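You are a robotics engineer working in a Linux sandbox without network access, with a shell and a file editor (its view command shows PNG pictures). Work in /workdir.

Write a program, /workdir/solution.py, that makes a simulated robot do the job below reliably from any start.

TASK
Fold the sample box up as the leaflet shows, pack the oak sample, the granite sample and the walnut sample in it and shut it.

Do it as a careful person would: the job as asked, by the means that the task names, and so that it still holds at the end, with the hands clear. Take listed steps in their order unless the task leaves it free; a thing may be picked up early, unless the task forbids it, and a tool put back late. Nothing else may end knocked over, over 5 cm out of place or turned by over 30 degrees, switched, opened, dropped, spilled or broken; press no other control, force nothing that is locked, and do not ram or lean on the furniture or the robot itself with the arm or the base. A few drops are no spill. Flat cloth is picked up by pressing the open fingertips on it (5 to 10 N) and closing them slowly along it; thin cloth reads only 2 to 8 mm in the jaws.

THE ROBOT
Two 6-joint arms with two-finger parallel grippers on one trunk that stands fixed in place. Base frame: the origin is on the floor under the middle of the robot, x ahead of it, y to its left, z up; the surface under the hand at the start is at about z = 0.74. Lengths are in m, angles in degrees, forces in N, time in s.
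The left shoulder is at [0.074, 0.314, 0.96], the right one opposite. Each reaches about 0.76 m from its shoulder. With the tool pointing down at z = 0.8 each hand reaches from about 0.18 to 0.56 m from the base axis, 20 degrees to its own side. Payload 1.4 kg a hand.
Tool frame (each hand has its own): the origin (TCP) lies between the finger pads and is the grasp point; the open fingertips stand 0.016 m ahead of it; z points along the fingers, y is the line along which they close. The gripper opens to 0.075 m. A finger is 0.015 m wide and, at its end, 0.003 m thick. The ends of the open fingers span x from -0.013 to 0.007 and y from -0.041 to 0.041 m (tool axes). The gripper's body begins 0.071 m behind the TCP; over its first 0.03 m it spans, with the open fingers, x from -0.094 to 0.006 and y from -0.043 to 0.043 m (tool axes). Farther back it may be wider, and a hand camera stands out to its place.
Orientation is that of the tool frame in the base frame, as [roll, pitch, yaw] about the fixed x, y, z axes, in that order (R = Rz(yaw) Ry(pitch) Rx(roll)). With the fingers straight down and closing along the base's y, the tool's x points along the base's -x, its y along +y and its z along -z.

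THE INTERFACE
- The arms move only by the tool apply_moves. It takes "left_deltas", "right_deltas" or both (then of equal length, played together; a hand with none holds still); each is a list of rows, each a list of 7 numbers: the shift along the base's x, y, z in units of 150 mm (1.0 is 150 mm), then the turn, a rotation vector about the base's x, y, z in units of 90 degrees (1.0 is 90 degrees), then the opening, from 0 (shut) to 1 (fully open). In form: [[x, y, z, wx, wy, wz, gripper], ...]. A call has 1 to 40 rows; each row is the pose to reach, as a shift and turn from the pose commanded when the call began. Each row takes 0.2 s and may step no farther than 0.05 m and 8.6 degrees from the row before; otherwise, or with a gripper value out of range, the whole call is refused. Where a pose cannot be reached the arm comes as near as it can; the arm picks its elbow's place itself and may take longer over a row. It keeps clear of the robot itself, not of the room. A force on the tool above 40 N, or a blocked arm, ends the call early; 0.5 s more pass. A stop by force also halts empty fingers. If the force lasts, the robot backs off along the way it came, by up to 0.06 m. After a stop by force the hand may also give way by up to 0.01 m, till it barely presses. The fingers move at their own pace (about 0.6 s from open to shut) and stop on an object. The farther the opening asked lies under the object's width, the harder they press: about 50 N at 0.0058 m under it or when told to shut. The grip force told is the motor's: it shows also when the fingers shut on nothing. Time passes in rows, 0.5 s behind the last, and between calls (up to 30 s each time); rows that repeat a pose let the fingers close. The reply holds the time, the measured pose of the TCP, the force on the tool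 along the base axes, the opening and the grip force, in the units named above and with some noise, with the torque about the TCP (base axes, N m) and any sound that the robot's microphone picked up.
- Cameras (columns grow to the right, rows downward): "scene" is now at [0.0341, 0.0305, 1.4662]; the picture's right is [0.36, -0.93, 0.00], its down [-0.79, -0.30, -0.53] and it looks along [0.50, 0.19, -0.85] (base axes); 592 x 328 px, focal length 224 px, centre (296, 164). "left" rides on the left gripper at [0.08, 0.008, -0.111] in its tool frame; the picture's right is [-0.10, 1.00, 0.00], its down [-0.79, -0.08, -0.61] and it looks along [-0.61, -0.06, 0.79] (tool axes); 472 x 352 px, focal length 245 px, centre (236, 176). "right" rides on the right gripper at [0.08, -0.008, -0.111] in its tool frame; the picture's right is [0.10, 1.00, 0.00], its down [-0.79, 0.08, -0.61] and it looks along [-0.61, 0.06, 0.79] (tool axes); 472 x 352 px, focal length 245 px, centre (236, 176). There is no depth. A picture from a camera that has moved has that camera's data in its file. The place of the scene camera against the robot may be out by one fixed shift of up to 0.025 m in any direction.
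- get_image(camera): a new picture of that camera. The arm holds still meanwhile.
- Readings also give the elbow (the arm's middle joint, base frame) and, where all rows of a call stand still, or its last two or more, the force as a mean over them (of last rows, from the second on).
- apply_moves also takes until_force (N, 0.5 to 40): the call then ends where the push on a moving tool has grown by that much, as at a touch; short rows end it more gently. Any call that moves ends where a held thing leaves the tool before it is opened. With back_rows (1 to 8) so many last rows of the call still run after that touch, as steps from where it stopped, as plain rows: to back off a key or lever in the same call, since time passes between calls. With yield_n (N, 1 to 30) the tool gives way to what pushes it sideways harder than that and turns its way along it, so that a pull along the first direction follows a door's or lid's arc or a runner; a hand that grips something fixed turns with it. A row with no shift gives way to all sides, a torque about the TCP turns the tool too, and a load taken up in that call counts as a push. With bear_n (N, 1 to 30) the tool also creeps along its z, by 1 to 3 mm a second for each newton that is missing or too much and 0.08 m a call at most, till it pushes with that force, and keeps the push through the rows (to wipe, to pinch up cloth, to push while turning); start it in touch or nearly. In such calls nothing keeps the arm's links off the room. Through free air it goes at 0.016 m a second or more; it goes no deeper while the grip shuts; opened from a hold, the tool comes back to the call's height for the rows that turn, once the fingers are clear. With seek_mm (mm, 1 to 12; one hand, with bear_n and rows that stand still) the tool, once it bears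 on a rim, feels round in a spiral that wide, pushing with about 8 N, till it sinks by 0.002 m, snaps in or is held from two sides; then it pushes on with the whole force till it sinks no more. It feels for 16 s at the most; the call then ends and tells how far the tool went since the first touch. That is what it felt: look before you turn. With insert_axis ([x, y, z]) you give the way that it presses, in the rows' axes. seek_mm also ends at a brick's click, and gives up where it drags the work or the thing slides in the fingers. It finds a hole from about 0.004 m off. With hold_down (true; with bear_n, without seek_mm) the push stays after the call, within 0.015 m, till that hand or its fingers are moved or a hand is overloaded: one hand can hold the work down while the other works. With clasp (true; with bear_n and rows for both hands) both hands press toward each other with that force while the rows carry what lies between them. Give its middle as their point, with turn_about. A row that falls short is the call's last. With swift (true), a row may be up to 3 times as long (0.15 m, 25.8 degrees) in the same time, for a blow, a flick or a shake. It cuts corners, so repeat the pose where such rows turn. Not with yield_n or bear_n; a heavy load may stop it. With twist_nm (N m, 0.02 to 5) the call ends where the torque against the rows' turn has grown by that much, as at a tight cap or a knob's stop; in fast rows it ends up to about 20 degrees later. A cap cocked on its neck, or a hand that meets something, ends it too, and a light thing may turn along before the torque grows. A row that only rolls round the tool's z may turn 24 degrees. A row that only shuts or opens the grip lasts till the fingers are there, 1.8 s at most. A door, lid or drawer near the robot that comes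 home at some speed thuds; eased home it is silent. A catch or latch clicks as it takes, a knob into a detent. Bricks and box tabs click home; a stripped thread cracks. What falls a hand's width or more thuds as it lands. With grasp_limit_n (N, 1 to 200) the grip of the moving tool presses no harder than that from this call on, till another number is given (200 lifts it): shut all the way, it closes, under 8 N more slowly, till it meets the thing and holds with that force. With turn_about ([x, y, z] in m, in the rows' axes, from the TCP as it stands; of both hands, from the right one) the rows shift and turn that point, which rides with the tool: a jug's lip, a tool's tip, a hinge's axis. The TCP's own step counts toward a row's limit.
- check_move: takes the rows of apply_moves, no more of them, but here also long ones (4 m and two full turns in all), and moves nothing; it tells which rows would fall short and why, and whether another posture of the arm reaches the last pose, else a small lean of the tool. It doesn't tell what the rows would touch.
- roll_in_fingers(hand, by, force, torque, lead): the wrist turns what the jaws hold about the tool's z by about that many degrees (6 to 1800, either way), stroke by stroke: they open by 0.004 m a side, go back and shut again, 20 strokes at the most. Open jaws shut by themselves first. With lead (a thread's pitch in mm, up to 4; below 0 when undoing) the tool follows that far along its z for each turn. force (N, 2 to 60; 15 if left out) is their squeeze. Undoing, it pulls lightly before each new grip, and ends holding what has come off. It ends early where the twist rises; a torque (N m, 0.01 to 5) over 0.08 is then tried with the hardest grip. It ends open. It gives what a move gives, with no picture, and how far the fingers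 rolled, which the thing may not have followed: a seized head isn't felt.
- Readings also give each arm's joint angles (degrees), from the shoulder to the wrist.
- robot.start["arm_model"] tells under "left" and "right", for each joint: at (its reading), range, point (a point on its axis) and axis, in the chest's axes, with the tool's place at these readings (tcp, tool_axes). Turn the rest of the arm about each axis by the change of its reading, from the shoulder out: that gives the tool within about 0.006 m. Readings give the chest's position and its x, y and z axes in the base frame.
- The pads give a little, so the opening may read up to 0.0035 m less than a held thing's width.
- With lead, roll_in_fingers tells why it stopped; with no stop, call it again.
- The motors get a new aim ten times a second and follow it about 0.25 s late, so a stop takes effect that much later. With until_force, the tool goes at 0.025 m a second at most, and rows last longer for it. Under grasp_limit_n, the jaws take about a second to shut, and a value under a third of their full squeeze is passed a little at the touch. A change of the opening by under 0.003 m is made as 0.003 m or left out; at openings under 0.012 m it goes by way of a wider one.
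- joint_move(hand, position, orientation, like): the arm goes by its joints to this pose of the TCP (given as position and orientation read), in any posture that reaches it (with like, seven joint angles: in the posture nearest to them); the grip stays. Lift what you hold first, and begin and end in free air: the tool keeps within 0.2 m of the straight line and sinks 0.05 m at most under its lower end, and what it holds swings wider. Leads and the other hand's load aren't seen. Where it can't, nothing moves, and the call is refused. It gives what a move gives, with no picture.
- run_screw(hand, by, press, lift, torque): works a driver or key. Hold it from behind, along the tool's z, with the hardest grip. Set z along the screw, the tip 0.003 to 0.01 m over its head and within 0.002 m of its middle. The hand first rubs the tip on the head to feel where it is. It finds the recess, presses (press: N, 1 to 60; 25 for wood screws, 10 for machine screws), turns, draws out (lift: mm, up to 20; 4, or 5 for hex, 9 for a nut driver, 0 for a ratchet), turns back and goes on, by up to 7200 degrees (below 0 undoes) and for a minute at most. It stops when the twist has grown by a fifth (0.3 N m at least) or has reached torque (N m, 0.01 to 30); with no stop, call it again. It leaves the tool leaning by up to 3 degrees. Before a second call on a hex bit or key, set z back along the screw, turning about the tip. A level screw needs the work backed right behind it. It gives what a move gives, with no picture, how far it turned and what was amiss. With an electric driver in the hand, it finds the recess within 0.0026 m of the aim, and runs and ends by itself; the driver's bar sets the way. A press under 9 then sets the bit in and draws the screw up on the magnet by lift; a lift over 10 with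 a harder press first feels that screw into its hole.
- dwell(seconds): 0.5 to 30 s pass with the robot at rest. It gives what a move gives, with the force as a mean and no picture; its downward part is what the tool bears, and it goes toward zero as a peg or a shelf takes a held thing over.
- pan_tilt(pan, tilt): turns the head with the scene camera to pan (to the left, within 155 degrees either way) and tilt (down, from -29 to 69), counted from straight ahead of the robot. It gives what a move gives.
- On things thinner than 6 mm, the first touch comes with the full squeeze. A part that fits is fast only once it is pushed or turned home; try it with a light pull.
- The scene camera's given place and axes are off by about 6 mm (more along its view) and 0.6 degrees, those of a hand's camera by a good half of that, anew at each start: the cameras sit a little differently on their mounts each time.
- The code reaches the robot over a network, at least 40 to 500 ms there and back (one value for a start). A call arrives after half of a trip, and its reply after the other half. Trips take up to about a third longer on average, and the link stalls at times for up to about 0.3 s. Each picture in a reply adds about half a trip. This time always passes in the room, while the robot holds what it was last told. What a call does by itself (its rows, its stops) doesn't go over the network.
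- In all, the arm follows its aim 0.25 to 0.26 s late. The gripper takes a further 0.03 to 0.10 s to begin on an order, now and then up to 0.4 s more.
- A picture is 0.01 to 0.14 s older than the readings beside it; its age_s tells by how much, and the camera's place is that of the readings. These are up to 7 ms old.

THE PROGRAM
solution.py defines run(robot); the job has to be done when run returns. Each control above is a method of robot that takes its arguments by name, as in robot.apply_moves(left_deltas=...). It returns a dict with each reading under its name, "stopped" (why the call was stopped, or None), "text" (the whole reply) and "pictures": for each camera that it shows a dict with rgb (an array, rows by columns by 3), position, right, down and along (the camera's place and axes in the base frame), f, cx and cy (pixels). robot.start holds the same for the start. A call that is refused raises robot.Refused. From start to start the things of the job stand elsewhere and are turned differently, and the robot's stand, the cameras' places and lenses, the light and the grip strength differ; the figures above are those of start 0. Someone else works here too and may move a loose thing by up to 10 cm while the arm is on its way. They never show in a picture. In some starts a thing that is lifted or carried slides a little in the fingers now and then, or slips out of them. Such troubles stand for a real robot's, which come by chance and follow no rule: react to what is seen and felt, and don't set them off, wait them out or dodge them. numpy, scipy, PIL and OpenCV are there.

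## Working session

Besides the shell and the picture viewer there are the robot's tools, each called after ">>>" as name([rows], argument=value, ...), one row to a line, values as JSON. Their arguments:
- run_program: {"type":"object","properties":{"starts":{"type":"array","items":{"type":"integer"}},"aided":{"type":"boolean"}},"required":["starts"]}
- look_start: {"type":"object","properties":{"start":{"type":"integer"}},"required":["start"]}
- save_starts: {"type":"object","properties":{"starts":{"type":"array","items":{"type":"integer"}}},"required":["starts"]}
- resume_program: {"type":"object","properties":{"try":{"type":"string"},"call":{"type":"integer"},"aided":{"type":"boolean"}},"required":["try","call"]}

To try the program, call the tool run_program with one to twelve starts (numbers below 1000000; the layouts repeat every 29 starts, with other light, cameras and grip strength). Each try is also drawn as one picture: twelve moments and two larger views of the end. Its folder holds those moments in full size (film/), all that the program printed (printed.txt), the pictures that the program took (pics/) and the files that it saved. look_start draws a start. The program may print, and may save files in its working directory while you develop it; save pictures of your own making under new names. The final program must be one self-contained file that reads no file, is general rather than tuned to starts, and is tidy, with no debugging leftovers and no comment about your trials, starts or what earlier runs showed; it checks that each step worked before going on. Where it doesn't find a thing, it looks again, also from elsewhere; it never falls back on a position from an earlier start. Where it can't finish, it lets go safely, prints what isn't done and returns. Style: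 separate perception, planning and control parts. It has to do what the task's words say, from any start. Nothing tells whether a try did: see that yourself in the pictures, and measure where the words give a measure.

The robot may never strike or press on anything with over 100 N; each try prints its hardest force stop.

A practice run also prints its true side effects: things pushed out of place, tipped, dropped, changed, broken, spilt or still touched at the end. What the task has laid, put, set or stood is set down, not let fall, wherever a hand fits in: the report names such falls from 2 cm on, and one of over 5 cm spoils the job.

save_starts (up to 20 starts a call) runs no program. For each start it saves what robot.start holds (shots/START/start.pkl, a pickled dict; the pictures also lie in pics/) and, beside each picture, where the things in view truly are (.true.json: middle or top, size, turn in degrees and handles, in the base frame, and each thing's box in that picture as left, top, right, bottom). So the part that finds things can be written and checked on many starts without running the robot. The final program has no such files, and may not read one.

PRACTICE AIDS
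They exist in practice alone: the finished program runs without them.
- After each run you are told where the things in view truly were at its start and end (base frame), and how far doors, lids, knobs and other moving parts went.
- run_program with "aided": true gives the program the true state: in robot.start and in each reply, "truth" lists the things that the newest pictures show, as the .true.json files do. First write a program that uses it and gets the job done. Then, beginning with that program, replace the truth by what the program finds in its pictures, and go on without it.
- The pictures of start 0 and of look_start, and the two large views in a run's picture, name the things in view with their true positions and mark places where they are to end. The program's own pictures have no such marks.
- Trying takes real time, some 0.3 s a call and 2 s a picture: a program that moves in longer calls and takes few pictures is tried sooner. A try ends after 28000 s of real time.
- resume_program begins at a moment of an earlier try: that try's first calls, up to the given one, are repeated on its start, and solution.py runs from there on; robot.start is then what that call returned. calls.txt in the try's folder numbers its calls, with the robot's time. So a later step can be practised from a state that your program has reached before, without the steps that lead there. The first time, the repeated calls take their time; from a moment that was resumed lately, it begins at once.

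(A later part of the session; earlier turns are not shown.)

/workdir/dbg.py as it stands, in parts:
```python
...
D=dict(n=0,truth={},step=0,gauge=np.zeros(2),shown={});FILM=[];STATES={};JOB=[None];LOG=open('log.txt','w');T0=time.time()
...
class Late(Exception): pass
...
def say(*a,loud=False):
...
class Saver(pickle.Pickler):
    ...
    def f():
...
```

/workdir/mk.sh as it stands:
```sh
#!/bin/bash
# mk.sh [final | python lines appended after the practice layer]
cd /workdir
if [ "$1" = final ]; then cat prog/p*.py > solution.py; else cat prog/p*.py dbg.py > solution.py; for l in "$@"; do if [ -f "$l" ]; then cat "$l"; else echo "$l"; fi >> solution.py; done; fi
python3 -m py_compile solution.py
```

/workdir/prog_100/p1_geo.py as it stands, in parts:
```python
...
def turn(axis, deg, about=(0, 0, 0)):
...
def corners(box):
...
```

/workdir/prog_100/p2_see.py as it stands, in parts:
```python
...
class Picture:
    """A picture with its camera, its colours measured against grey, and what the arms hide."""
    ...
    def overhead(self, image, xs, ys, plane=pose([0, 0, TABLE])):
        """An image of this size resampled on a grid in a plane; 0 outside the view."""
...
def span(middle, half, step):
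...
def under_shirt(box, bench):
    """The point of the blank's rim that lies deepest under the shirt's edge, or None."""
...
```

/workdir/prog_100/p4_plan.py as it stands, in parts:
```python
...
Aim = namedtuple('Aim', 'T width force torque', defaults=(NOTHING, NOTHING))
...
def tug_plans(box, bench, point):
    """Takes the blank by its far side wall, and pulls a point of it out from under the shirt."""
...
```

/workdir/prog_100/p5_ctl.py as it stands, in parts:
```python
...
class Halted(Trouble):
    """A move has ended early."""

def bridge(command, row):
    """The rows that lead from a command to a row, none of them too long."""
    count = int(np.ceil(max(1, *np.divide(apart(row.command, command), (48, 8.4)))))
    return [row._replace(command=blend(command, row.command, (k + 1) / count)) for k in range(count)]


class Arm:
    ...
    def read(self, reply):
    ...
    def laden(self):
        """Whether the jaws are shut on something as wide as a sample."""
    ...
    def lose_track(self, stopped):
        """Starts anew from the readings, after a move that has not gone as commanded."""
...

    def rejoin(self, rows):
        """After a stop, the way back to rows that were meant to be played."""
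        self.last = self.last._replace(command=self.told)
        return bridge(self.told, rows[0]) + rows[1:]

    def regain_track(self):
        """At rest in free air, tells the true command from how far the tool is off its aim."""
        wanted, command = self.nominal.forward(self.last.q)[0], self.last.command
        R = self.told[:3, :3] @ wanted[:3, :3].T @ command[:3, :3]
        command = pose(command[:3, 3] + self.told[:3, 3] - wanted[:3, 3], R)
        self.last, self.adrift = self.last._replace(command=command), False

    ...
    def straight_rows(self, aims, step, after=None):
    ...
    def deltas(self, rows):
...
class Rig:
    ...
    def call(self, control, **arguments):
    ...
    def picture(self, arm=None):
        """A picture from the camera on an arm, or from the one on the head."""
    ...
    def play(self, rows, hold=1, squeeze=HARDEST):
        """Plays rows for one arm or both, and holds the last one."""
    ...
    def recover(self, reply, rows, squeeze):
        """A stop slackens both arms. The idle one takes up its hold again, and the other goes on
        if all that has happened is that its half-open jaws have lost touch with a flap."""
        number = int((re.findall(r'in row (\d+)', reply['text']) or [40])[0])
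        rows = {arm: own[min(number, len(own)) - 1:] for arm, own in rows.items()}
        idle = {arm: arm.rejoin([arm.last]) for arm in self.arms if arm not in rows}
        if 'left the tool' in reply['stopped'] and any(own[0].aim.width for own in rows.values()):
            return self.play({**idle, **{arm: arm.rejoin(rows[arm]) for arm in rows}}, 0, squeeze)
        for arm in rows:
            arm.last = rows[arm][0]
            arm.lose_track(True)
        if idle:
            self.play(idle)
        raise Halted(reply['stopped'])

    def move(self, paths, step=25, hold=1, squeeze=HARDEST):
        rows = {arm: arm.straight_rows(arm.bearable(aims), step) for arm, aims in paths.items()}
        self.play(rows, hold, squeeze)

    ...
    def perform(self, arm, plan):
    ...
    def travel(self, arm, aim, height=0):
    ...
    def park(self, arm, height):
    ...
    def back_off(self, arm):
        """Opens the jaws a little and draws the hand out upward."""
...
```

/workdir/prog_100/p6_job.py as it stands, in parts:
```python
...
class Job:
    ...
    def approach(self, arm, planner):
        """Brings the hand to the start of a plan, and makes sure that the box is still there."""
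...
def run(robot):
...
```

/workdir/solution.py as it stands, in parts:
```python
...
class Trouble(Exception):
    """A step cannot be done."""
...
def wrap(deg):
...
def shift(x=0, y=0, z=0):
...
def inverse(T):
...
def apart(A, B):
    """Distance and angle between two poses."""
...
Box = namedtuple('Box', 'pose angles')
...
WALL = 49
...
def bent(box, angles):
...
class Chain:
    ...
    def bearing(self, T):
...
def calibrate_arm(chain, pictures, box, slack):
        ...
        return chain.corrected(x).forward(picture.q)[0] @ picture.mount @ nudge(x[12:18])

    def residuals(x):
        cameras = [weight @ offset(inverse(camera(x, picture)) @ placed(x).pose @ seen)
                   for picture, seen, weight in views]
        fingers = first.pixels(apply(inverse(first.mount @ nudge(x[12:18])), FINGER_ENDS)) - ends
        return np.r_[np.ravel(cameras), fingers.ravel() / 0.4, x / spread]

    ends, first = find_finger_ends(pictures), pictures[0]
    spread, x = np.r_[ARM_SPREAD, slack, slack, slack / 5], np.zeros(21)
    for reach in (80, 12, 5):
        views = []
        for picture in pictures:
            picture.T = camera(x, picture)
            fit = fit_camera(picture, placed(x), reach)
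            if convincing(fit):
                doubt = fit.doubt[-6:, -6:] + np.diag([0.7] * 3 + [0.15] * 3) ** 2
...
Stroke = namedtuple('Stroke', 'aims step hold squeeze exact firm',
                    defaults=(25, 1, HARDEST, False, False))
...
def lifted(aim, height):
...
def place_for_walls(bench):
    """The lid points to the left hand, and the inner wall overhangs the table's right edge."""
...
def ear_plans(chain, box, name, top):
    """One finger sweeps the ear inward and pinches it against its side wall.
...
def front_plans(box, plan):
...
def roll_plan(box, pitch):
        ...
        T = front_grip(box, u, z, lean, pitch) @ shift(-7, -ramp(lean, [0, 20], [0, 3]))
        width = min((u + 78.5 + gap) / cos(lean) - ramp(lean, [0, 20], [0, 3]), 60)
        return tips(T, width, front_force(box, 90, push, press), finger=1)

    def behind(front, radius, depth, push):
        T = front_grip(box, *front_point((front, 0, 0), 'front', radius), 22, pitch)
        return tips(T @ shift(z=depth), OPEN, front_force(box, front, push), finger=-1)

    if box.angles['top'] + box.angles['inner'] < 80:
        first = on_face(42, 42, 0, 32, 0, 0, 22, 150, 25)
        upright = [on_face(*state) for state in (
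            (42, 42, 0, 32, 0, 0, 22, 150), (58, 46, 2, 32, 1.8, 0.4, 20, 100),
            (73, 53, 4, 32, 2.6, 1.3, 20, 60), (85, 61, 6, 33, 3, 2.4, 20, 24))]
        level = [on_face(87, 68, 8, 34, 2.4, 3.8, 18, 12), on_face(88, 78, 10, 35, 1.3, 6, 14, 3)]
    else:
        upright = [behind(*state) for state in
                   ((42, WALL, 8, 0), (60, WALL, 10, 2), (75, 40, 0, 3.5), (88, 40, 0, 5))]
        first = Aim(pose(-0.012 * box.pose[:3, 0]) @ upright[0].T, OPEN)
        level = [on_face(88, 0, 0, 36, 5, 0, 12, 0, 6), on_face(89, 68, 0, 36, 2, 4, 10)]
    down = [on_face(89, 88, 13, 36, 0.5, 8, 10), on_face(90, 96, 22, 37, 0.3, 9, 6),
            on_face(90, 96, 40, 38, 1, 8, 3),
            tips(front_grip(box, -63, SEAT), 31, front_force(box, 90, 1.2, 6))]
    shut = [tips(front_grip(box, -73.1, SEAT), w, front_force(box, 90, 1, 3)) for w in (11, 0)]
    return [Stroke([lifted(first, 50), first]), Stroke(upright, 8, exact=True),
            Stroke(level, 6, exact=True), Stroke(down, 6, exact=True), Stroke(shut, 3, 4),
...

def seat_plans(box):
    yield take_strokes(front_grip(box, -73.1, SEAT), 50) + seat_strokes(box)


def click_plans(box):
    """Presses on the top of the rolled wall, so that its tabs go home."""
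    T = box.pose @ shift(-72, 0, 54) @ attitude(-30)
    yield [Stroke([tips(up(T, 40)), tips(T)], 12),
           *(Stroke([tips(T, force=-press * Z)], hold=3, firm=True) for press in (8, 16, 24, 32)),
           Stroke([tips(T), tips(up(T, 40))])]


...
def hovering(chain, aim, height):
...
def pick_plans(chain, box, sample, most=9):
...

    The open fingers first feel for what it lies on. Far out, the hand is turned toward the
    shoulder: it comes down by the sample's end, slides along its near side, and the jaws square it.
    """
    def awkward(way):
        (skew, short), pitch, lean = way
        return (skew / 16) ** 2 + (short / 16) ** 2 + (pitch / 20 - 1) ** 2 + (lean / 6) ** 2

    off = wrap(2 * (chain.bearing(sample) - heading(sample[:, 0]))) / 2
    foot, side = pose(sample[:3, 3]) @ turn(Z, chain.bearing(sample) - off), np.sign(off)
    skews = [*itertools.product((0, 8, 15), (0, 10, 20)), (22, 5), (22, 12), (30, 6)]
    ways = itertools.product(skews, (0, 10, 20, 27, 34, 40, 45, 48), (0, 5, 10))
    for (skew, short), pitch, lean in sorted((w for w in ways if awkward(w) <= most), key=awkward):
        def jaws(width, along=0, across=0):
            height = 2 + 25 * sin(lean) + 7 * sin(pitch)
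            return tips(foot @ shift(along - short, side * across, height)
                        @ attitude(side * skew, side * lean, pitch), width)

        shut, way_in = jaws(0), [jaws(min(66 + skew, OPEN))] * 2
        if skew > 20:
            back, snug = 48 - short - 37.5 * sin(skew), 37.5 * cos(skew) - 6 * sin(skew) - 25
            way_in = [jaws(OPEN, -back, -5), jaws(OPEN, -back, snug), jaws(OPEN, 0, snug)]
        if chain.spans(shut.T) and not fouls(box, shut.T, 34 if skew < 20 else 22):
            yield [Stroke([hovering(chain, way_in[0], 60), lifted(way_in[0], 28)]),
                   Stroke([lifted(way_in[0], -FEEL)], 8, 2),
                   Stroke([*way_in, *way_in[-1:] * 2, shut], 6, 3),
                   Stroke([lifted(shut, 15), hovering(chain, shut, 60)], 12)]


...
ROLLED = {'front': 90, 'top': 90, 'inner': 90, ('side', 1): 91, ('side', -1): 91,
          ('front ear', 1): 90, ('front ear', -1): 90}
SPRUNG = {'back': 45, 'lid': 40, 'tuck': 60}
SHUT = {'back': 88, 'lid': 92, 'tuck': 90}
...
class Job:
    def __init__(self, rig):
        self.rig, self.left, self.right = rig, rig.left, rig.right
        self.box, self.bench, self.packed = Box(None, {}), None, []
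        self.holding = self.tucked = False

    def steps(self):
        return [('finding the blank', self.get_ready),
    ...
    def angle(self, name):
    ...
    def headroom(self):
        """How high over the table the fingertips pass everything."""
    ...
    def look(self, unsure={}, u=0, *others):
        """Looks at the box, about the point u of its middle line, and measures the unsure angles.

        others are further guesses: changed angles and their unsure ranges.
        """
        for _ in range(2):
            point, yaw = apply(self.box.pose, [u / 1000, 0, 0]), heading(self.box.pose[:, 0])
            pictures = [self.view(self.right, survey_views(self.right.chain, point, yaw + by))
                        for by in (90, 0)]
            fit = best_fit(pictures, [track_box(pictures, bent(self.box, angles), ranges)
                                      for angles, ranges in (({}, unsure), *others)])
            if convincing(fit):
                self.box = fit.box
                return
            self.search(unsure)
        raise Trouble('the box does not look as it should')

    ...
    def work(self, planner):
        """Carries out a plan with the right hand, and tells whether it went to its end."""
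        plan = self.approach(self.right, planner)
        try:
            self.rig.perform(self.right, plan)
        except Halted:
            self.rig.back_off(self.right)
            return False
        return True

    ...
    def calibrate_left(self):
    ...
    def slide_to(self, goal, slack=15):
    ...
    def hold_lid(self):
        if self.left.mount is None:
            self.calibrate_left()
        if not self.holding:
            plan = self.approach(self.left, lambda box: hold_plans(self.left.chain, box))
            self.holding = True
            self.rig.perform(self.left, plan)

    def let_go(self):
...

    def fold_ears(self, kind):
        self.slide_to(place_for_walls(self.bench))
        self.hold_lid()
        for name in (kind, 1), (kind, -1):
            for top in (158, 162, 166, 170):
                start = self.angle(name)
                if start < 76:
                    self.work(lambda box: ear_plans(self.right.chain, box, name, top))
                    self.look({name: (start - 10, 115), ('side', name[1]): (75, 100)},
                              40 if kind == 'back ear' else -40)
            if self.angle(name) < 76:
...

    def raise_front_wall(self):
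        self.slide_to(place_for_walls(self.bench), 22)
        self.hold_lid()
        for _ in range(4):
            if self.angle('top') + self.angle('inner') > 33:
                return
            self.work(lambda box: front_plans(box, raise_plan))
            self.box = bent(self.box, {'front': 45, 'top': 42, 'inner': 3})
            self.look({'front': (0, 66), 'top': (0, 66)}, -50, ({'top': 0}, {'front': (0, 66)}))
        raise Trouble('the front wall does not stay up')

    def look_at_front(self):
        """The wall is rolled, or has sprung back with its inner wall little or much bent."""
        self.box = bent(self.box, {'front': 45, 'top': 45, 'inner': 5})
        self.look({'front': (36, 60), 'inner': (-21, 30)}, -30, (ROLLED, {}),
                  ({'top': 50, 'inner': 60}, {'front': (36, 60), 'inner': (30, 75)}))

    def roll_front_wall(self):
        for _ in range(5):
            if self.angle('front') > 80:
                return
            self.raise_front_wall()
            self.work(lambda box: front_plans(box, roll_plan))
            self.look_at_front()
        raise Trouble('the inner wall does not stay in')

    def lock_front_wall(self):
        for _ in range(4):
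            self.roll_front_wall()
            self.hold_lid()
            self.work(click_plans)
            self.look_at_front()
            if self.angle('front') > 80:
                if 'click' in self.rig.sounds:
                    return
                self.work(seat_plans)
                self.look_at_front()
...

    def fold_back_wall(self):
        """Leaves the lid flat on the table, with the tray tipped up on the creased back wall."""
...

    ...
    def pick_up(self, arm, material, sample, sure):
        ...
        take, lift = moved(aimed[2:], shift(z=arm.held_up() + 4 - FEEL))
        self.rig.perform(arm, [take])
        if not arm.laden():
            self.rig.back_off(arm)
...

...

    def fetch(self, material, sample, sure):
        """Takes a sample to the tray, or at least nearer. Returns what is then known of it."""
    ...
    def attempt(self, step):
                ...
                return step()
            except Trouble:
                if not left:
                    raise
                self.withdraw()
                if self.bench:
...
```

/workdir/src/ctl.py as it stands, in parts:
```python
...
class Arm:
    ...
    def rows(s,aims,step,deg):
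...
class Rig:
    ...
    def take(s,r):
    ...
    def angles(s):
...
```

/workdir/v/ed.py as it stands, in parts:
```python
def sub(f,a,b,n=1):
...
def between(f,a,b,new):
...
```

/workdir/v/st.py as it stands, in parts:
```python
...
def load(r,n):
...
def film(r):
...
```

```bash
cd /workdir; cat > /tmp/e.py <<'E'
exec(open('/workdir/v/ed.py').read())
# recover
sub(c,'''def bridge(command, row):
    """The rows that lead from a command to a row, none of them too long."""
    count = int(np.ceil(max(1, *np.divide(apart(row.command, command), (48, 8.4)))))''','''def bridge(command, row, step=48):
    """The rows that lead from a command to a row, none of them too long."""
    count = int(np.ceil(max(1, *np.divide(apart(row.command, command), (step, 8.4)))))''')
between(c,'    def rejoin(self','    def regain_track','')
between(c,'        idle = {arm: arm.rejoin','    def move(self','''        holds = {arm: bridge(arm.told, arm.last, 12) for arm in self.arms if arm not in rows}
        goes_on = 'left the tool' in reply['stopped'] and any(own[0].aim.width for own in rows.values())
        for arm in self.arms:
            arm.last = (rows[arm][0] if arm in rows else arm.last)._replace(command=arm.told)
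            if arm in rows and not goes_on:
                arm.lose_track(True)
        if any(len(own) > 1 for own in holds.values()) or holds and not goes_on:
            self.play(holds, 0)
        if not goes_on:
            raise Halted(reply['stopped'])
        self.play({arm: bridge(arm.last.command, own[0]) + own[1:] for arm, own in rows.items()},
                  0, squeeze)

''')
sub(c,'''        if any(len(own) > 1 for own in holds.values()) or holds and not goes_on:
            self.play(holds, 0)
''','''        if holds:
            self.play(holds)
''')
# hold
sub(j,'''            self.calibrate_left()
        if not self.holding:''','''            self.calibrate_left()
        if self.left.adrift:
            self.let_go()
        if not self.holding:''')
between(j,'    def fold_ears(self','    def raise_front_wall','''    def steady(self, slack):
        """Has the box in its place for the walls, with the left hand on its lid."""
        self.slide_to(place_for_walls(self.bench), slack)
        self.hold_lid()

    def fold_ears(self, kind):
        self.steady(15)
        for name in (kind, 1), (kind, -1):
            for top in (158, 162, 166, 170):
                if self.angle(name) < 76:
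                    self.steady(20)
                    unsure = {name: (self.angle(name) - 10, 115), ('side', name[1]): (75, 100)}
                    self.work(lambda box: ear_plans(self.right.chain, box, name, top))
                    self.look(unsure, 40 if kind == 'back ear' else -40)
            if self.angle(name) < 76:
                raise Trouble('an ear does not stay in')

''')
between(j,'    def raise_front_wall','    def fold_back_wall','''    def raise_front_wall(self):
        for _ in range(4):
            self.steady(22)
            if self.angle('top') + self.angle('inner') > 33:
                return
            self.work(lambda box: front_plans(box, raise_plan))
            self.box = bent(self.box, {'front': 45, 'top': 42, 'inner': 3})
            self.look({'front': (0, 66), 'top': (0, 66)}, -50, ({'top': 0}, {'front': (0, 66)}))
        raise Trouble('the front wall does not stay up')

    def roll_front_wall(self):
        """From now on and till its tabs are home, the wall may spring open at any time."""
        for _ in range(5):
            if self.angle('front') > 80:
                return
            self.raise_front_wall()
            self.work(lambda box: front_plans(box, roll_plan))
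            self.guesses = FRONT_GUESSES
            self.look(u=-30)
        raise Trouble('the inner wall does not stay in')

    def lock_front_wall(self):
        for _ in range(4):
            self.roll_front_wall()
            self.hold_lid()
            self.work(click_plans)
            self.look(u=-30)
            if self.angle('front') > 80:
                if 'click' in self.rig.sounds:
                    self.guesses = []
                    return
                self.work(seat_plans)
                self.look(u=-30)
        raise Trouble('the tabs do not click home')

''')
sub(j,'''SPRUNG = {''','''# The front wall is rolled, or has sprung back with its inner wall little or much bent.
FRONT_GUESSES = [(ROLLED, {}),
                 ({'front': 45, 'top': 45, 'inner': 5}, {'front': (12, 60), 'inner': (-21, 30)}),
                 ({'front': 45, 'top': 50, 'inner': 60}, {'front': (12, 60), 'inner': (30, 75)})]
SPRUNG = {''')
sub(j,'''        self.box, self.bench, self.packed = Box(None, {}), None, []
''','''        self.box, self.bench, self.guesses, self.packed = Box(None, {}), None, [], []
''')
sub(j,'''        others are further guesses: changed angles and their unsure ranges.
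        """
''','''        others are further guesses: changed angles and their unsure ranges.
        """
        guesses = self.guesses or [({}, unsure), *others]
''')
sub(j,"for angles, ranges in (({}, unsure), *others)])","for angles, ranges in guesses])")
sub(pl,'''def seat_plans(box):
    yield''','''def rolled(box):
    if box.angles['front'] < 80:
        raise Trouble('the front wall has sprung open')


def seat_plans(box):
    rolled(box)
    yield''')
sub(pl,'def rolled(box)','def require_rolled(box)');sub(pl,'    rolled(box)\n','    require_rolled(box)\n')
sub(pl,'''    T = box.pose @ shift(-72, 0, 54)''','''    require_rolled(box)
    T = box.pose @ shift(-72, 0, 54)''')
sub(pl,"    if box.angles['top'] + box.angles['inner'] < 80:","    start = min(box.angles['front'], 42)\n    if start > 32 and box.angles['top'] + box.angles['inner'] < 80:")
sub(pl,"((42, WALL, 8, 0), (60","((start, WALL, 8, 0), (60")
sub(se,'''    ends, first = find_finger_ends''','''    if len(pictures) < 5:
        return None
    ends, first = find_finger_ends''')
# re-pick inside the tray
sub(pl,'''    off = wrap(2 * (chain.bearing(sample)''','''    walled = (np.abs(inverse(box.pose) @ sample)[:2, 3] < [0.08, 0.1]).all()
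    high, low = (100, 70) if walled else (60, 28)
    off = wrap(2 * (chain.bearing(sample)''')
sub(pl,"yield [Stroke([hovering(chain, way_in[0], 60), lifted(way_in[0], 28)]),","yield [Stroke([hovering(chain, way_in[0], high), lifted(way_in[0], low)]),")
sub(pl,"Stroke([lifted(shut, 15), hovering(chain, shut, 60)], 12)]","Stroke([lifted(shut, low - 13), hovering(chain, shut, high)], 12)]")
# put back
sub(j,'''        self.rig.perform(arm, [take])
''','''        self.way_back = [lift.aims[-1], lift.aims[0], take.aims[-1]]
        self.rig.perform(arm, [take])
''')
sub(j,'''    def fetch(self''','''    def put_back(self, arm):
        """After trouble, sets a sample that is still in the jaws down where it was taken from."""
        if arm.laden():
            with contextlib.suppress(Halted):
                self.rig.travel(arm, self.way_back[0], self.headroom())
                self.rig.move({arm: self.way_back[1:]}, 8, 2)
        self.rig.back_off(arm)

    def fetch(self''')
sub(j,'''        except Halted:
            sample = arm.T
            self.rig.back_off(arm)
            self.park(self.left)''','''        except Trouble:
            self.put_back(arm)
            sample = arm.T
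            self.park(self.left)''')
sub(j,"        self.holding = self.tucked = False\n","        self.holding = self.tucked = False\n        self.way_back = []\n")
E
python3 /tmp/e.py; ./mk.sh final; sed -n '/def recover/,/def move/p' prog/p5_ctl.py; awk 'length>100' solution.py | wc -l; awk 'length>104' solution.py | wc -l; python3 -m pyflakes solution.py 2>&1 | head; grep -n "look_at_front\|rejoin" prog/* dbg.py exp/*.py v/*.py; cat v/mock.py | head -60
```

```text
    def recover(self, reply, rows, squeeze):
        """A stop slackens both arms. The idle one takes up its hold again, and the other goes on
        if all that has happened is that its half-open jaws have lost touch with a flap."""
        number = int((re.findall(r'in row (\d+)', reply['text']) or [40])[0])
        rows = {arm: own[min(number, len(own)) - 1:] for arm, own in rows.items()}
        holds = {arm: bridge(arm.told, arm.last, 12) for arm in self.arms if arm not in rows}
        goes_on = 'left the tool' in reply['stopped'] and any(own[0].aim.width for own in rows.values())
        for arm in self.arms:
            arm.last = (rows[arm][0] if arm in rows else arm.last)._replace(command=arm.told)
            if arm in rows and not goes_on:
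                arm.lose_track(True)
        if holds:
            self.play(holds)
        if not goes_on:
            raise Halted(reply['stopped'])
        self.play({arm: bridge(arm.last.command, own[0]) + own[1:] for arm, own in rows.items()},
                  0, squeeze)

    def move(self, paths, step=25, hold=1, squeeze=HARDEST):
33
4
python3.13: No module named pyflakes
"""kinematic mock: runs job code offline against a robot that does what it is told; perception is stubbed"""
exec(open('/workdir/v/st.py').read())
import time
class Mock:
    class Refused(Exception): pass
def mock(job,samples):
    rig=job.rig;N=[0,0]
    def call(control,**k):
        N[0]+=1
        return dict(text='',stopped=None)
    rig.call=call
    def play(rows,hold=1,squeeze=200):
        N[1]+=max(map(len,rows.values()))+hold+2.5
        for arm,own in rows.items():
            arm.last=own[-1];arm.q=own[-1].q;arm.T,arm.J,arm.joints=arm.chain.forward(arm.q);arm.width=own[-1].aim.width or (50 if tip_height(own[-1].aim)<40 or arm.width==50 else 0)
            low=min(tip_height(r.aim) for r in own);bad=[i for i,r in enumerate(own) if fouls(job.box,r.aim.T,5)]
            if bad and not QUIET[0]: print('   foul',arm.name,bad,len(own),own[bad[0]].aim.T[:3,3]*1000)
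    rig.play=play
    class P: free=None;cover=lambda *a:None
    rig.picture=lambda arm=None:P()
    G=globals()
    G['find_sample']=lambda p,kind,point,o:Sample(samples[len(job.packed)],.6)
    G['match_sample']=lambda p,kind,near,*a,**k:Sample(near,.6)
    G['refit_box']=lambda p,box,*a,**k:Fit(box,0,0,200,.9)
    G['track_box']=lambda p,box,*a,**k:Fit(box,0,0,200+box.angles['lid'],.9)
    return N
QUIET=[0]
if __name__=='__main__':
    for y,S in ((-.16,[(.626,.289,88),(.622,.183,88),(.619,.077,88)]),(-.203,[(.679,.131,90),(.68,.025,90),(.68,-.081,90)]),(-.254,[(.529,.084,90),(.528,-.022,90),(.527,-.128,90)]),(-.16,[(.612,.017,108),(.579,.117,108),(.546,.218,108)]),(-.16,[(.595,.387,85),(.586,.281,85),(.577,.175,85)])):
        job=load('079',732);job.packed=[];job.box=Box(on_table(.355,y,90),job.box.angles);N=mock(job,[on_table(*s,TABLE+.009) for s in S]);t0=time.time();QUIET[0]=0
        for name,step in job.steps()[10:]:
            QUIET[0]=name[0]=='s';step();print(name,N[1]*.2,job.packed[-1][:3,3]*1000)
        print(time.time()-t0)
```

```bash
cd /workdir; cat exp/x12.py; cat rs.sh; for s in 116 123 174; do echo == $s; grep -v "track\|hover" runs/100_start$s/log.txt | cut -c1-190 | sed -n '3,34p'; done
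```

```text
@wrapped(Rig,'move')
def _(old,s,paths,*a,**k):
    old(s,paths,*a,**k)
    if len(paths)==2 and D['step']==1: say('tug',*[f"{np.round((a.T-a.last.aim.T)[:3,3]*1000)} {np.round(a.load[:3])}" for a in paths],loud=True)
@wrapped(Job,'free_from_shirt')
def _(old,s):
    old(s)
    if s.tucked: say('freed',s.bench.shirt,[np.round(np.array(t['centre'])*1000) for n,t in D['truth'].items() if 'shirt' in n],loud=True)
#!/bin/bash
# rs.sh run call [run call ...]
cd /workdir; python3 - "$@" <<'P'
import pickle,glob,sys
out=[]
for r,n in zip(sys.argv[1::2],map(int,sys.argv[2::2])):
    d=glob.glob(f'runs/{r}*')[0];m=pickle.load(open(d+'/states.pkl','rb'));assert n in m,sorted(m)
    t=[float(l.split()[1]) for l in open(d+'/calls.txt') if l.split()[0]==str(n)][0];out.append((t,n,m))
pickle.dump(out,open('resume.pkl','wb'))
P
== 116
[23] calibration 9 [-0.1 -0.1  0.8  1.6 -0.5  3.5  0.6 -0.   0.7 -0.1 -0.2 -0.   1.7 -1.1  4.5 -0.  -0.  -0.1]
[25] search at 0.406 -0.080 -8 off [-2.3  1.6] -0.7 t0
[25] bench [ 186. -418.   66.  238.  518.] gauge [-11.4   2.2] head [-9.  -1.9 -0.5]
[25] STEP 1 folding up the far side 43s
[25] pinch ('side', -1) 0->50 anchor 18
[29]     r tip [  -2 -122   -3] err [-2 -2 -4] [-1  0  0] F [ 0  1 27] w75/75 
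[30]     r tip [  -3 -118   -2] err [-2 -2 -4] [-1  0  0] F [-2 -7 24] w66/55 
[31]     r tip [   1 -122   68] err [ 1 -4 -1] [-1  0  0] F [ 0  0 -2] w75/75 
[37] look at 0.397 -0.075 -7 off [-0.4  1.5] -0.2 t0 S- 11/12
[37] pinch ('side', -1) 11->60 anchor 22
[41]     r tip [   0 -121   -2] err [-1 -3 -5] [-1  0  0] F [ 1  2 25] w75/75 
[42]     r tip [   0 -114   -1] err [-1  1 -4] [0 0 0] F [-2 -6 24] w69/58 
[43] says: stopped in row 6 (right hand): the force on the tool passed its limit at 40 N (the readings are from after the stop); the commanded pose is now the measured one
[47]     r tip [   1 -114   60] err [ 0  2 -5] [0 0 0] F [ 1 -1 -2] w75/75 
[54] look at 0.398 -0.073 -7 off [0.8 0.7] -0.2 t0
[54] pinch ('side', -1) 10->59 anchor 22
[58]     r tip [  -2 -122   -2] err [-3 -4 -5] [-1  0  0] F [ 2  2 24] w75/75 
[59]     r tip [   0 -115   -1] err [-1  1 -4] [0 0 0] F [-2 -7 22] w67/58 
[60]     r tip [   1 -119   68] err [ 0 -2  0] [0 0 0] F [ 0  0 -1] w75/75 
[66] look at 0.400 -0.066 -7 off [0.2 1.5] -0.2 t0 FE+ -0/2 S- 18/20
[66] pinch ('side', -1) 18->69 anchor 23
[70]     r tip [  -1 -120   -1] err [-1 -4 -4] [-1  0  0] F [ 1  1 24] w75/75 
[71]     r tip [  -1 -114   -1] err [-2  0 -4] [0 1 0] F [-2 -7 22] w68/58 
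[72]     r tip [   2 -115   67] err [1 0 1] [0 1 0] F [-1  0 -2] w75/75 
[78] look at 0.403 -0.063 -7 off [2.4 1.6] 0.1 t0 S- 24/26
[78] pinch ('side', -1) 24->132 anchor 25
[82]     r tip [  -4 -119   -2] err [-4 -4 -5] [-1  1  0] F [ 2  1 26] w75/75 
[83]     r tip [  -2 -112   -1] err [-2  0 -4] [0 0 0] F [-3 -6 23] w67/59 
[84] says: stopped in row 23 (right hand): the held thing left the tool; the commanded pose is now the measured one
[85]     r tip [   3 -106   66] err [  3   4 -10] [ 2 -1  0] F [-1 -1 -2] w75/75 
[91] look at 0.405 -0.052 -6 off [1.5 2.1] 0.1 t0 S- 57/57
[95]     r tip [ -49 -121   22] err [1 1 0] [0 0 0] F [0 2 2] w50/50 
== 123
[25] calibration 10 [-0.  -0.   1.1  0.9  0.1 -0.4  0.4 -0.4  0.5 -0.3 -0.5 -0.   2.3  3.1 -0.8 -0.3  0.  -0.4]
[27] search at 0.412 -0.241 -24 off [ -5.6 -11.5] 0.4 t0
[27] bench [ 242. -574.  -86.  294.  570.] gauge [-9.1 -1.8] head [-12.1  14.6   2.8]
[27] STEP 1 folding up the far side 42s
[27] pinch ('side', -1) 0->50 anchor 18
[31]     r tip [  -1 -124   -1] err [-1 -2 -2] [-1  0  0] F [-1  2 26] w75/75 
[32]     r tip [  -2 -119   -1] err [-2 -2 -2] [-1  0  0] F [-3 -5 24] w67/55 
[33]     r tip [   2 -123   69] err [ 2 -3  0] [-1  0  1] F [ 0  0 -2] w75/75 
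[39] look at 0.409 -0.230 -24 off [-0.1  1.2] 0.0 t0 S- 9/8
[39] pinch ('side', -1) 0->50 anchor 18
[43]     r tip [   0 -128   -1] err [-1 -4 -2] [-2  0  0] F [ 0  4 26] w74/75 
[44]     r tip [   0 -123   -1] err [-1 -3 -2] [-1  0  1] F [-1 -4 26] w64/55 
[45] says: stopped in row 9 (right hand): the force on the tool passed its limit at 40 N (the readings are from after the stop); the commanded pose is now the measured one
[49]     r tip [   0 -122   66] err [ 0  4 -5] [ 1 -1  0] F [-1  0 -2] w73/73 
[56] look at 0.410 -0.230 -24 off [1.  0.8] -0.0 t0 S- 12/12
[56] pinch ('side', -1) 12->61 anchor 22
[60]     r tip [  -1 -122    0] err [-1 -3 -3] [-1  0  0] F [ 0  0 25] w75/75 
[61]     r tip [  -2 -116    1] err [-2  0 -2] [0 0 0] F [-1 -8 24] w69/58 
[62] says: stopped in row 8 (right hand): the force on the tool passed its limit at 40 N (the readings are from after the stop); the commanded pose is now the measured one
[66]     r tip [  -1 -116   65] err [ 1  2 -6] [ 1 -1 -1] F [ 0 -2 -3] w74/75 
[73] look at 0.411 -0.227 -24 off [-0.3  1. ] -0.1 t0
[73] pinch ('side', -1) 14->64 anchor 22
[77]     r tip [   0 -122    0] err [ 0 -3 -3] [-1  0  0] F [ 0 -1 26] w75/75 
[78]     r tip [   0 -116    0] err [ 0  0 -3] [0 0 0] F [-1 -7 26] w69/58 
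[79]     r tip [   0 -118   67] err [ 0 -1  0] [0 0 0] F [ 0  0 -2] w75/75 
[85] look at 0.415 -0.219 -24 off [0.4 0.5] -0.4 t0 S- 19/20
[85] pinch ('side', -1) 19->71 anchor 24
[89]     r tip [   1 -121    0] err [ 1 -4 -3] [-1  0  0] F [ 1 -1 27] w75/75 
[90]     r tip [   1 -115    0] err [ 1  0 -3] [0 0 0] F [-1 -6 25] w68/58 
[91]     r tip [   1 -118   65] err [ 1 -2  0] [0 0 0] F [ 2  1 -2] w75/75 
[97] look at 0.419 -0.214 -24 off [0.9 0.5] -0.0 t0 S- 26/26
[97] pinch ('side', -1) 26->132 anchor 26
== 174
[23] calibration 9 [-0.1 -0.3  0.9  1.7 -0.7  3.5  1.  -0.5 -0.6 -0.2 -0.3 -0.  -4.2  0.3 -0.  -0.1 -0.3 -0.2]
[25] search at 0.415 -0.088 -7 off [ 6.6 -6.2] -0.5 t0
[25] bench [ 186. -418.   66.  238.  518.] gauge [-11.9   1.8] head [-20.8   9.6   0.1]
[25] STEP 1 folding up the far side 41s
[25] pinch ('side', -1) 0->50 anchor 18
[29]     r tip [  -3 -123   -3] err [-3 -3 -4] [-1  0  0] F [ 2  0 26] w75/75 
[30]     r tip [  -2 -118   -2] err [-2 -2 -3] [-1  0  0] F [ 1 -7 25] w66/55 
[31]     r tip [   0 -123   68] err [ 1 -5 -1] [0 0 0] F [-1  1 -2] w75/75 
[37] look at 0.396 -0.080 -7 off [-0.5  0.6] 0.1 t0 S- 11/12
[37] pinch ('side', -1) 11->60 anchor 22
[41]     r tip [   0 -121   -1] err [-1 -2 -4] [-1  0  0] F [ 0 -1 26] w74/75 
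[42]     r tip [   0 -114   -1] err [-1  1 -4] [0 0 0] F [-3 -6 24] w69/58 
[43]     r tip [   0 -118   65] err [ 0 -1 -2] [0 0 0] F [ 0  1 -2] w75/75 
[49] look at 0.398 -0.072 -7 off [-0.3  1.1] -0.2 t0 S- 19/20
[49] pinch ('side', -1) 19->70 anchor 24
[53]     r tip [   0 -118   -1] err [-1 -2 -4] [-1  0  0] F [-1 -1 26] w74/75 
[54]     r tip [   0 -113   -1] err [-1  1 -4] [0 0 0] F [ 0 -6 25] w68/58 
[55] says: stopped in row 8 (right hand): the force on the tool passed its limit at 40 N (the readings are from after the stop); the commanded pose is now the measured one
[59]     r tip [   2 -113   62] err [ 5  3 -6] [ 0 -1  0] F [-1 -1 -2] w75/75 
[66] look at 0.400 -0.064 -7 off [1.  1.2] 0.6 t0
[66] pinch ('side', -1) 20->72 anchor 24
[70]     r tip [  -2 -119   -2] err [-3 -3 -5] [-1  0  0] F [ 2  1 24] w75/75 
[71]     r tip [  -1 -113   -1] err [-2  1 -4] [0 0 0] F [-1 -7 23] w68/59 
[72]     r tip [  -1 -117   65] err [-1 -1  0] [0 1 0] F [ 0 -1 -2] w75/75 
[78] look at 0.403 -0.057 -8 off [1.7 1.5] 0.4 t0 S- 25/27
[78] pinch ('side', -1) 25->132 anchor 26
[82]     r tip [  -2 -118   -1] err [-2 -4 -4] [-1  0  0] F [ 0  1 24] w75/75 
[83]     r tip [  -2 -112   -1] err [-2  1 -4] [0 0 0] F [-1 -6 23] w67/59 
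[84] says: stopped in row 9 (right hand): the force on the tool passed its limit at 40 N (the readings are from after the stop); the commanded pose is now the measured one
[88]     r tip [   0 -109   65] err [ 5  4 -5] [ 1 -2  0] F [ 3  2 -3] w68/68 
[95] look at 0.405 -0.050 -8 off [ 2.6 -0.2] -0.1 t0
[95] pinch ('side', -1) 28->132 anchor 27
```

```bash
cd /workdir; for s in 116 123; do echo == $s; grep -v "track\|hover" runs/100_start$s/log.txt | cut -c1-190 | awk '/S- 5[0-9]\/|S- 6[0-9]\//{f=1} f' | head -24; done; ls runs/100_start116/pics | sed -n '1,60p' | tr '\n' ' '; cat v/show.py
```

```text
== 116
[91] look at 0.405 -0.052 -6 off [1.5 2.1] 0.1 t0 S- 57/57
[95]     r tip [ -49 -121   22] err [1 1 0] [0 0 0] F [0 2 2] w50/50 
[96]     r tip [ -48 -116   25] err [3 5 3] [1 0 0] F [-1 -1  4] w2/0 
[99]     l tip [-116  173   39] err [-1 -1 -1] [0 0 0] F [0 0 2] w0/0 
[100]     l tip [-122  178    0] err [-8  4 -8] [ 1  1 -1] F [ 0  2 25] w0/0 
[101] tug [-5. 58.  8.] [-4. 13.  2.] [ 4. -7. -9.] [ 1. -9. 15.]
[102] tug [ 1. 11.  4.] [-4.  1.  2.] [  2. -11. -10.] [ 1.  1. 21.]
[105]     r tip [ -33 -180   77] err [ 0  9 -9] [ 2  0 -1] F [-1  1 -2] w22/22 
[110] search at 0.406 -0.113 -7 off [-0.1 -0.3] 0.4 t0
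[116] look at 0.406 -0.113 -6 off [-0.5 -0.5] 0.5 t0
[120]     r tip [ -48 -120   21] err [ 1  0 -1] [ 0  0 -1] F [1 1 1] w50/50 
[121]     r tip [ -47 -115   25] err [3 5 3] [ 2  0 -1] F [2 1 5] w2/0 
[124]     l tip [-116  172   39] err [-2 -1 -1] [0 0 0] F [0 0 2] w0/0 
[125]     l tip [-123  179   -1] err [-9  5 -9] [ 1  1 -1] F [-1  0 28] w0/0 
[126] tug [-5. 52.  7.] [-4. 13.  2.] [ 2. -6. -8.] [-0. -5. 15.]
[127] tug [-2.  9.  3.] [-5.  0.  1.] [ 1. -9. -9.] [-1. -1. 23.]
[130]     r tip [ -39 -153   76] err [ 1  9 -9] [ 2  0 -1] F [-1  0 -2] w22/22 
[135] search at 0.405 -0.151 -7 off [ 1.3 -0.5] 0.3 t1
[141] look at 0.403 -0.151 -7 off [-0.2 -0.6] 0.3 t1
[145]     r tip [ -50 -120   22] err [0 0 0] [ 0  0 -1] F [ 0 -1  3] w50/50 
[146]     r tip [ -51 -117   24] err [-1  3  2] [ 1  0 -1] F [0 1 3] w2/0 
[149]     l tip [-116  174   39] err [-2  0 -1] [0 0 0] F [ 0 -1  2] w0/0 
[150]     l tip [-121  180   -1] err [-6  6 -9] [1 1 0] F [-2  3 27] w0/0 
[151] tug [-8. 52.  7.] [-5. 14.  2.] [ 3. -6. -9.] [ 0. -7. 14.]
== 123
[110] look at 0.425 -0.204 -23 off [1.2 0.8] -0.0 t0 S- 55/55
[110] pinch ('side', -1) 55->132 anchor 42
[114]     r tip [ -1 -98   0] err [ 0  0 -3] [-1  0 -1] F [-1 -1 24] w75/75 
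[115]     r tip [  0 -90   0] err [ 0  6 -3] [ 1  0 -1] F [ 0 -6 23] w60/59 
[116]     r tip [ -2 -96  62] err [-2  2  1] [0 0 0] F [-1  0 -1] w74/75 
[122] look at 0.426 -0.204 -23 off [ 1. -0.] -0.0 t0 S- 69/69
[126]     r tip [  -6 -116   20] err [-1 -1 -2] [0 0 0] F [-2  0  2] w50/50 
[127]     r tip [  -6 -115   20] err [-1  0 -2] [0 0 0] F [-2  0  3] w2/0 
[130]     l tip [-128  168   40] err [-1 -3  0] [0 0 0] F [-1 -1  2] w0/0 
[131]     l tip [-131  171    3] err [-5  0 -5] [ 1  1 -1] F [ 0  1 25] w0/0 
[132] says: stopped in row 16 (left hand): the arm was blocked; the commanded pose is now the measured one
[133] tug [-1. -4.  2.] [-2.  4.  1.] [  3. -29.  -5.] [-2. -4. 19.]
[136]     r tip [  30 -195   80] err [  4 -13  -5] [-3 -1  1] F [ 1  0 -2] w22/22 
[143] search at 0.415 -0.247 -26 off [-0.2 -2.8] 0.5 t0 S- 67/63
[149] look at 0.414 -0.244 -26 off [-0.6 -0.1] 0.1 t0
[153]     r tip [  -4 -119   22] err [1 0 0] [0 0 0] F [-1  1  3] w50/50 
[154]     r tip [  -4 -116   22] err [0 2 0] [1 0 0] F [0 1 3] w2/0 
[157]     l tip [-142  160   41] err [ 0 -3  1] [0 0 0] F [-1  1  2] w0/0 
[158]     l tip [-146  162    4] err [-4 -1 -4] [ 0  1 -1] F [-1  1 24] w0/0 
[159] says: stopped in row 16 (left hand): the arm was blocked; the commanded pose is now the measured one
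[160] LATE in 1
[160] {'apply_moves': [88, 2062.0], 'pan_tilt': [3, 4.0], 'get_image': [38, 23.3], 'check_move': [30, 19.1]}
000_left.json 000_left.png 000_right.json 000_right.png 000_scene.json 000_scene.png 005_scene.json 005_scene.png 007_right.json 007_right.png 010_right.json 010_right.png 012_right.json 012_right.png 015_right.json 015_right.png 017_right.json 017_right.png 020_right.json 020_right.png 022_right.json 022_right.png 025_right.json 025_right.png 027_right.json 027_right.png 031_scene.json 031_scene.png 034_right.json 034_right.png 042_right.json 042_right.png 046_right.json 046_right.png 050_right.json 050_right.png 064_right.json 064_right.png 068_right.json 068_right.png 071_right.json 071_right.png 079_right.json 079_right.png 083_right.json 083_right.png 086_right.json 086_right.png 094_right.json 094_right.png 097_right.json 097_right.png 101_right.json 101_right.png 110_right.json 110_right.png 113_right.json 113_right.png 117_right.json 117_right.png """show.py cols scale run:n,n,.. ...  -> v/a.png, with matched samples outlined"""
exec(open('/workdir/v/st.py').read())
sys.path.insert(0,'/workdir')
from mont import mont
ims=[]
for a in sys.argv[3:]:
    r,ns=a.split(':');F=film(r)
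    for n in map(int,ns.split(',')):
        f=min(F,key=lambda f:abs(f['n']-n))
        i=(255*(f['raw']['rgb'][...,::-1]/255.)**0.7).astype('u1').copy();p=Picture(f['raw'],f['grey']);p.T=f['T']
        for s in f.get('samples',[]):
            for x,y in p.pixels(apply(inverse(p.T)@s[4],SAMPLE_CORNERS[1::2])): cv2.circle(i,(int(x),int(y)),2,(0,255,0),-1)
        i=i[::-1,::-1].copy() if f['cam']!='scene' else cv2.resize(i[:,60:532],(472,352))
        cv2.putText(i,f"{r[-3:]}:{f['n']} {f['cam'][0]}",(3,14),0,0.5,(0,255,255),1);ims.append(i)
mont(ims,'/workdir/v/a.png',int(sys.argv[1]),float(sys.argv[2]))
```

```bash
cd /workdir; cat > /tmp/z.py <<'E'
exec(open('/workdir/v/st.py').read())
def over(run,n,x0,y0):
    F=film(run);f=min(F,key=lambda f:abs(f['n']-n));p=Picture(f['raw'],f['grey']);p.T=f['T']
    xs,ys=span(x0,.16,.0008)[::-1],span(y0,.16,.0008)[::-1]
    im=np.dstack([p.overhead(f['raw']['rgb'][...,k],xs,ys) for k in (2,1,0)]);im=(255*(im/255)**.7).astype('u1').copy()
    if f['box'][0] is not None:
        for c in corners(Box(*f['box'])):
            pts=np.c_[(ys[0]-c[:,1])/.0008,(xs[0]-c[:,0])/.0008].astype('i4');cv2.polylines(im,[pts],True,(255,255,0),1)
    cv2.putText(im,f"{run[-3:]}:{f['n']}",(3,14),0,.5,(0,255,255),1);return im
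ims=[over('100_start116',35,.38,.05),over('100_start116',114,.38,.0),over('100_start116',139,.38,-.03),over('100_start123',37,.4,-.1),over('100_start123',147,.4,-.1),over('100_start101',37,.4,-.12)]
cv2.imwrite('/workdir/v/a.png',np.vstack([np.hstack(ims[:3]),np.hstack(ims[3:])]))
E
python3 /tmp/z.py
```

```text
(no output)
```

View /workdir/v/a.png

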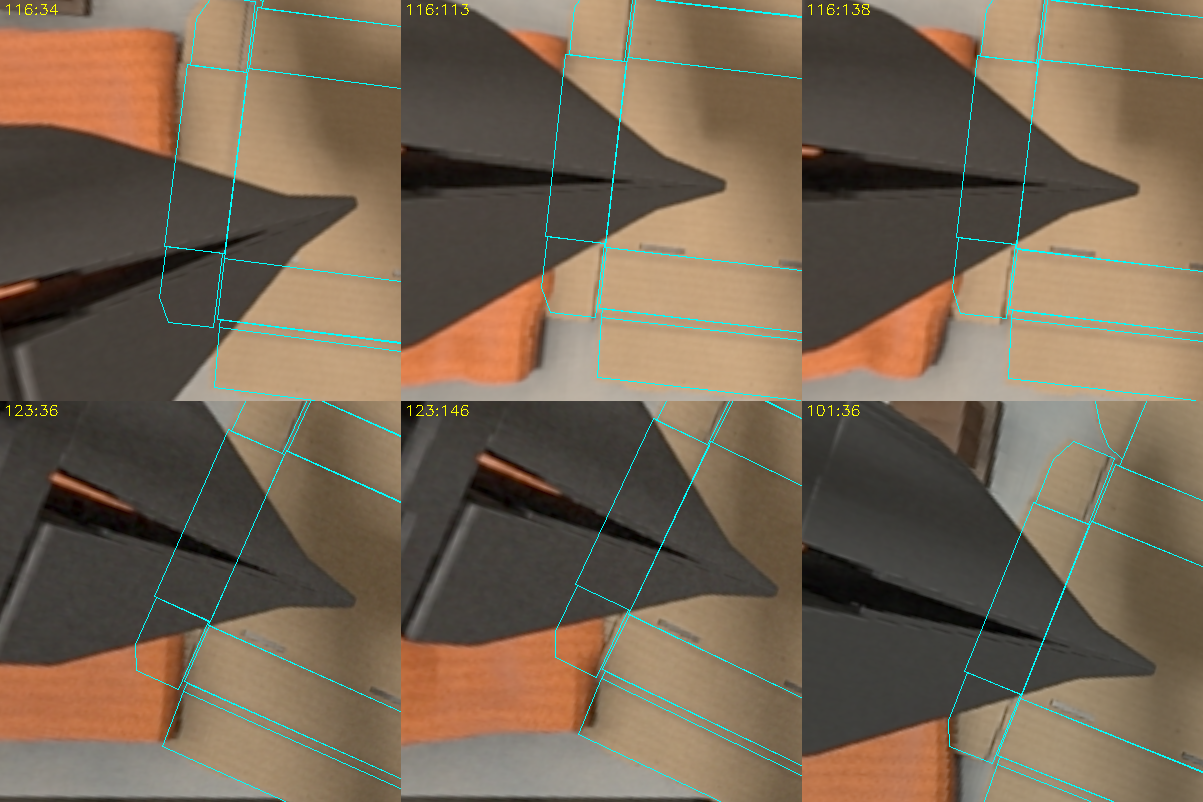

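```bash
cd /workdir; cat > exp/x13.py <<'E'
def peek(s,tag):
    s.rig.picture()
    sh=[np.round(np.array(t['centre'])*1000) for n,t in D['truth'].items() if 'shirt' in n];b=D['truth']['sample box']
    say(tag,'shirt',sh[0],'box',np.round(np.array(b['centre'])*1000),round(b['yaw']),'lag',np.round((s.right.T-s.right.last.aim.T)[:3,3]*1000),np.round(s.right.load[:3]),f'{time.time()-T0:.0f}s',loud=True)
def flick(s,aim):
    arm=s.right;row=arm.straight_rows([aim],48)[-1]
    r=s.rig.call('apply_moves',right_deltas=arm.deltas([row]*3),swift=True);arm.last=row
def take_blank(s):
    point=under_shirt(s.box,s.bench)
    *take,tug=s.approach(s.right,lambda box:tug_plans(box,s.bench,point));s.rig.perform(s.right,take)
    return take[-1].aims[-1],point
def go(s,g,x,y,z=0,step=15,yaw=0):
    s.rig.move({s.right:[Aim(shift(x,y,z)@turn(Z,yaw,1000*g.T[:3,3])@g.T,0)]},step,2)
E
cat > exp/x14.py <<'E'
def _f(s):
    g,point=take_blank(s);peek(s,'taken')
    go(s,g,0,25);peek(s,'in 25')
    flick(s,Aim(shift(0,-115)@g.T,0));peek(s,'flicked')
    go(s,g,0,-140);peek(s,'out')
    go(s,g,0,-80);peek(s,'in')
    go(s,g,-70,-80);peek(s,'along')
    go(s,g,-70,-150);peek(s,'out')
    raise Late()
Job.free_from_shirt=_f
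E
./mk.sh exp/x13.py exp/x14.py; ./rs.sh 100_start116 91 100_start123 122; sed -n '1,3p;91p' runs/100_start116/calls.txt; cat exp/st.py | head
```

```text
1 1.7 s apply_moves
2 5.5 s apply_moves
3 7.0 s pan_tilt
91 179.1 s get_image
def state(job,what):
    rig,a=job.rig,job.right;K=('front wall','wall top','inner wall')
    for k in K: D['truth'].pop('sample box '+k,None)
    rig.picture()
    if any('sample box '+k not in D['truth'] for k in K): rig.picture(a)
    v=[D['truth'].get('sample box '+k,{}).get('now',np.nan) for k in K];c=np.cumsum(v);L=np.array([49.1,6.8,50.6])
    t=D['truth'].get('sample box',{})
    say(what,'FR %.1f TO %.1f IN %.1f'%tuple(v),'tab %.2f %.2f'%(-76.5-L@cos(c),1.5+L@sin(c)),f"t{t.get('tilt')}",f'w {a.width:.1f}',place(a)[2:].split(' w')[0],loud=True)
    return v
def stepwise(job,plan,name=''):
```

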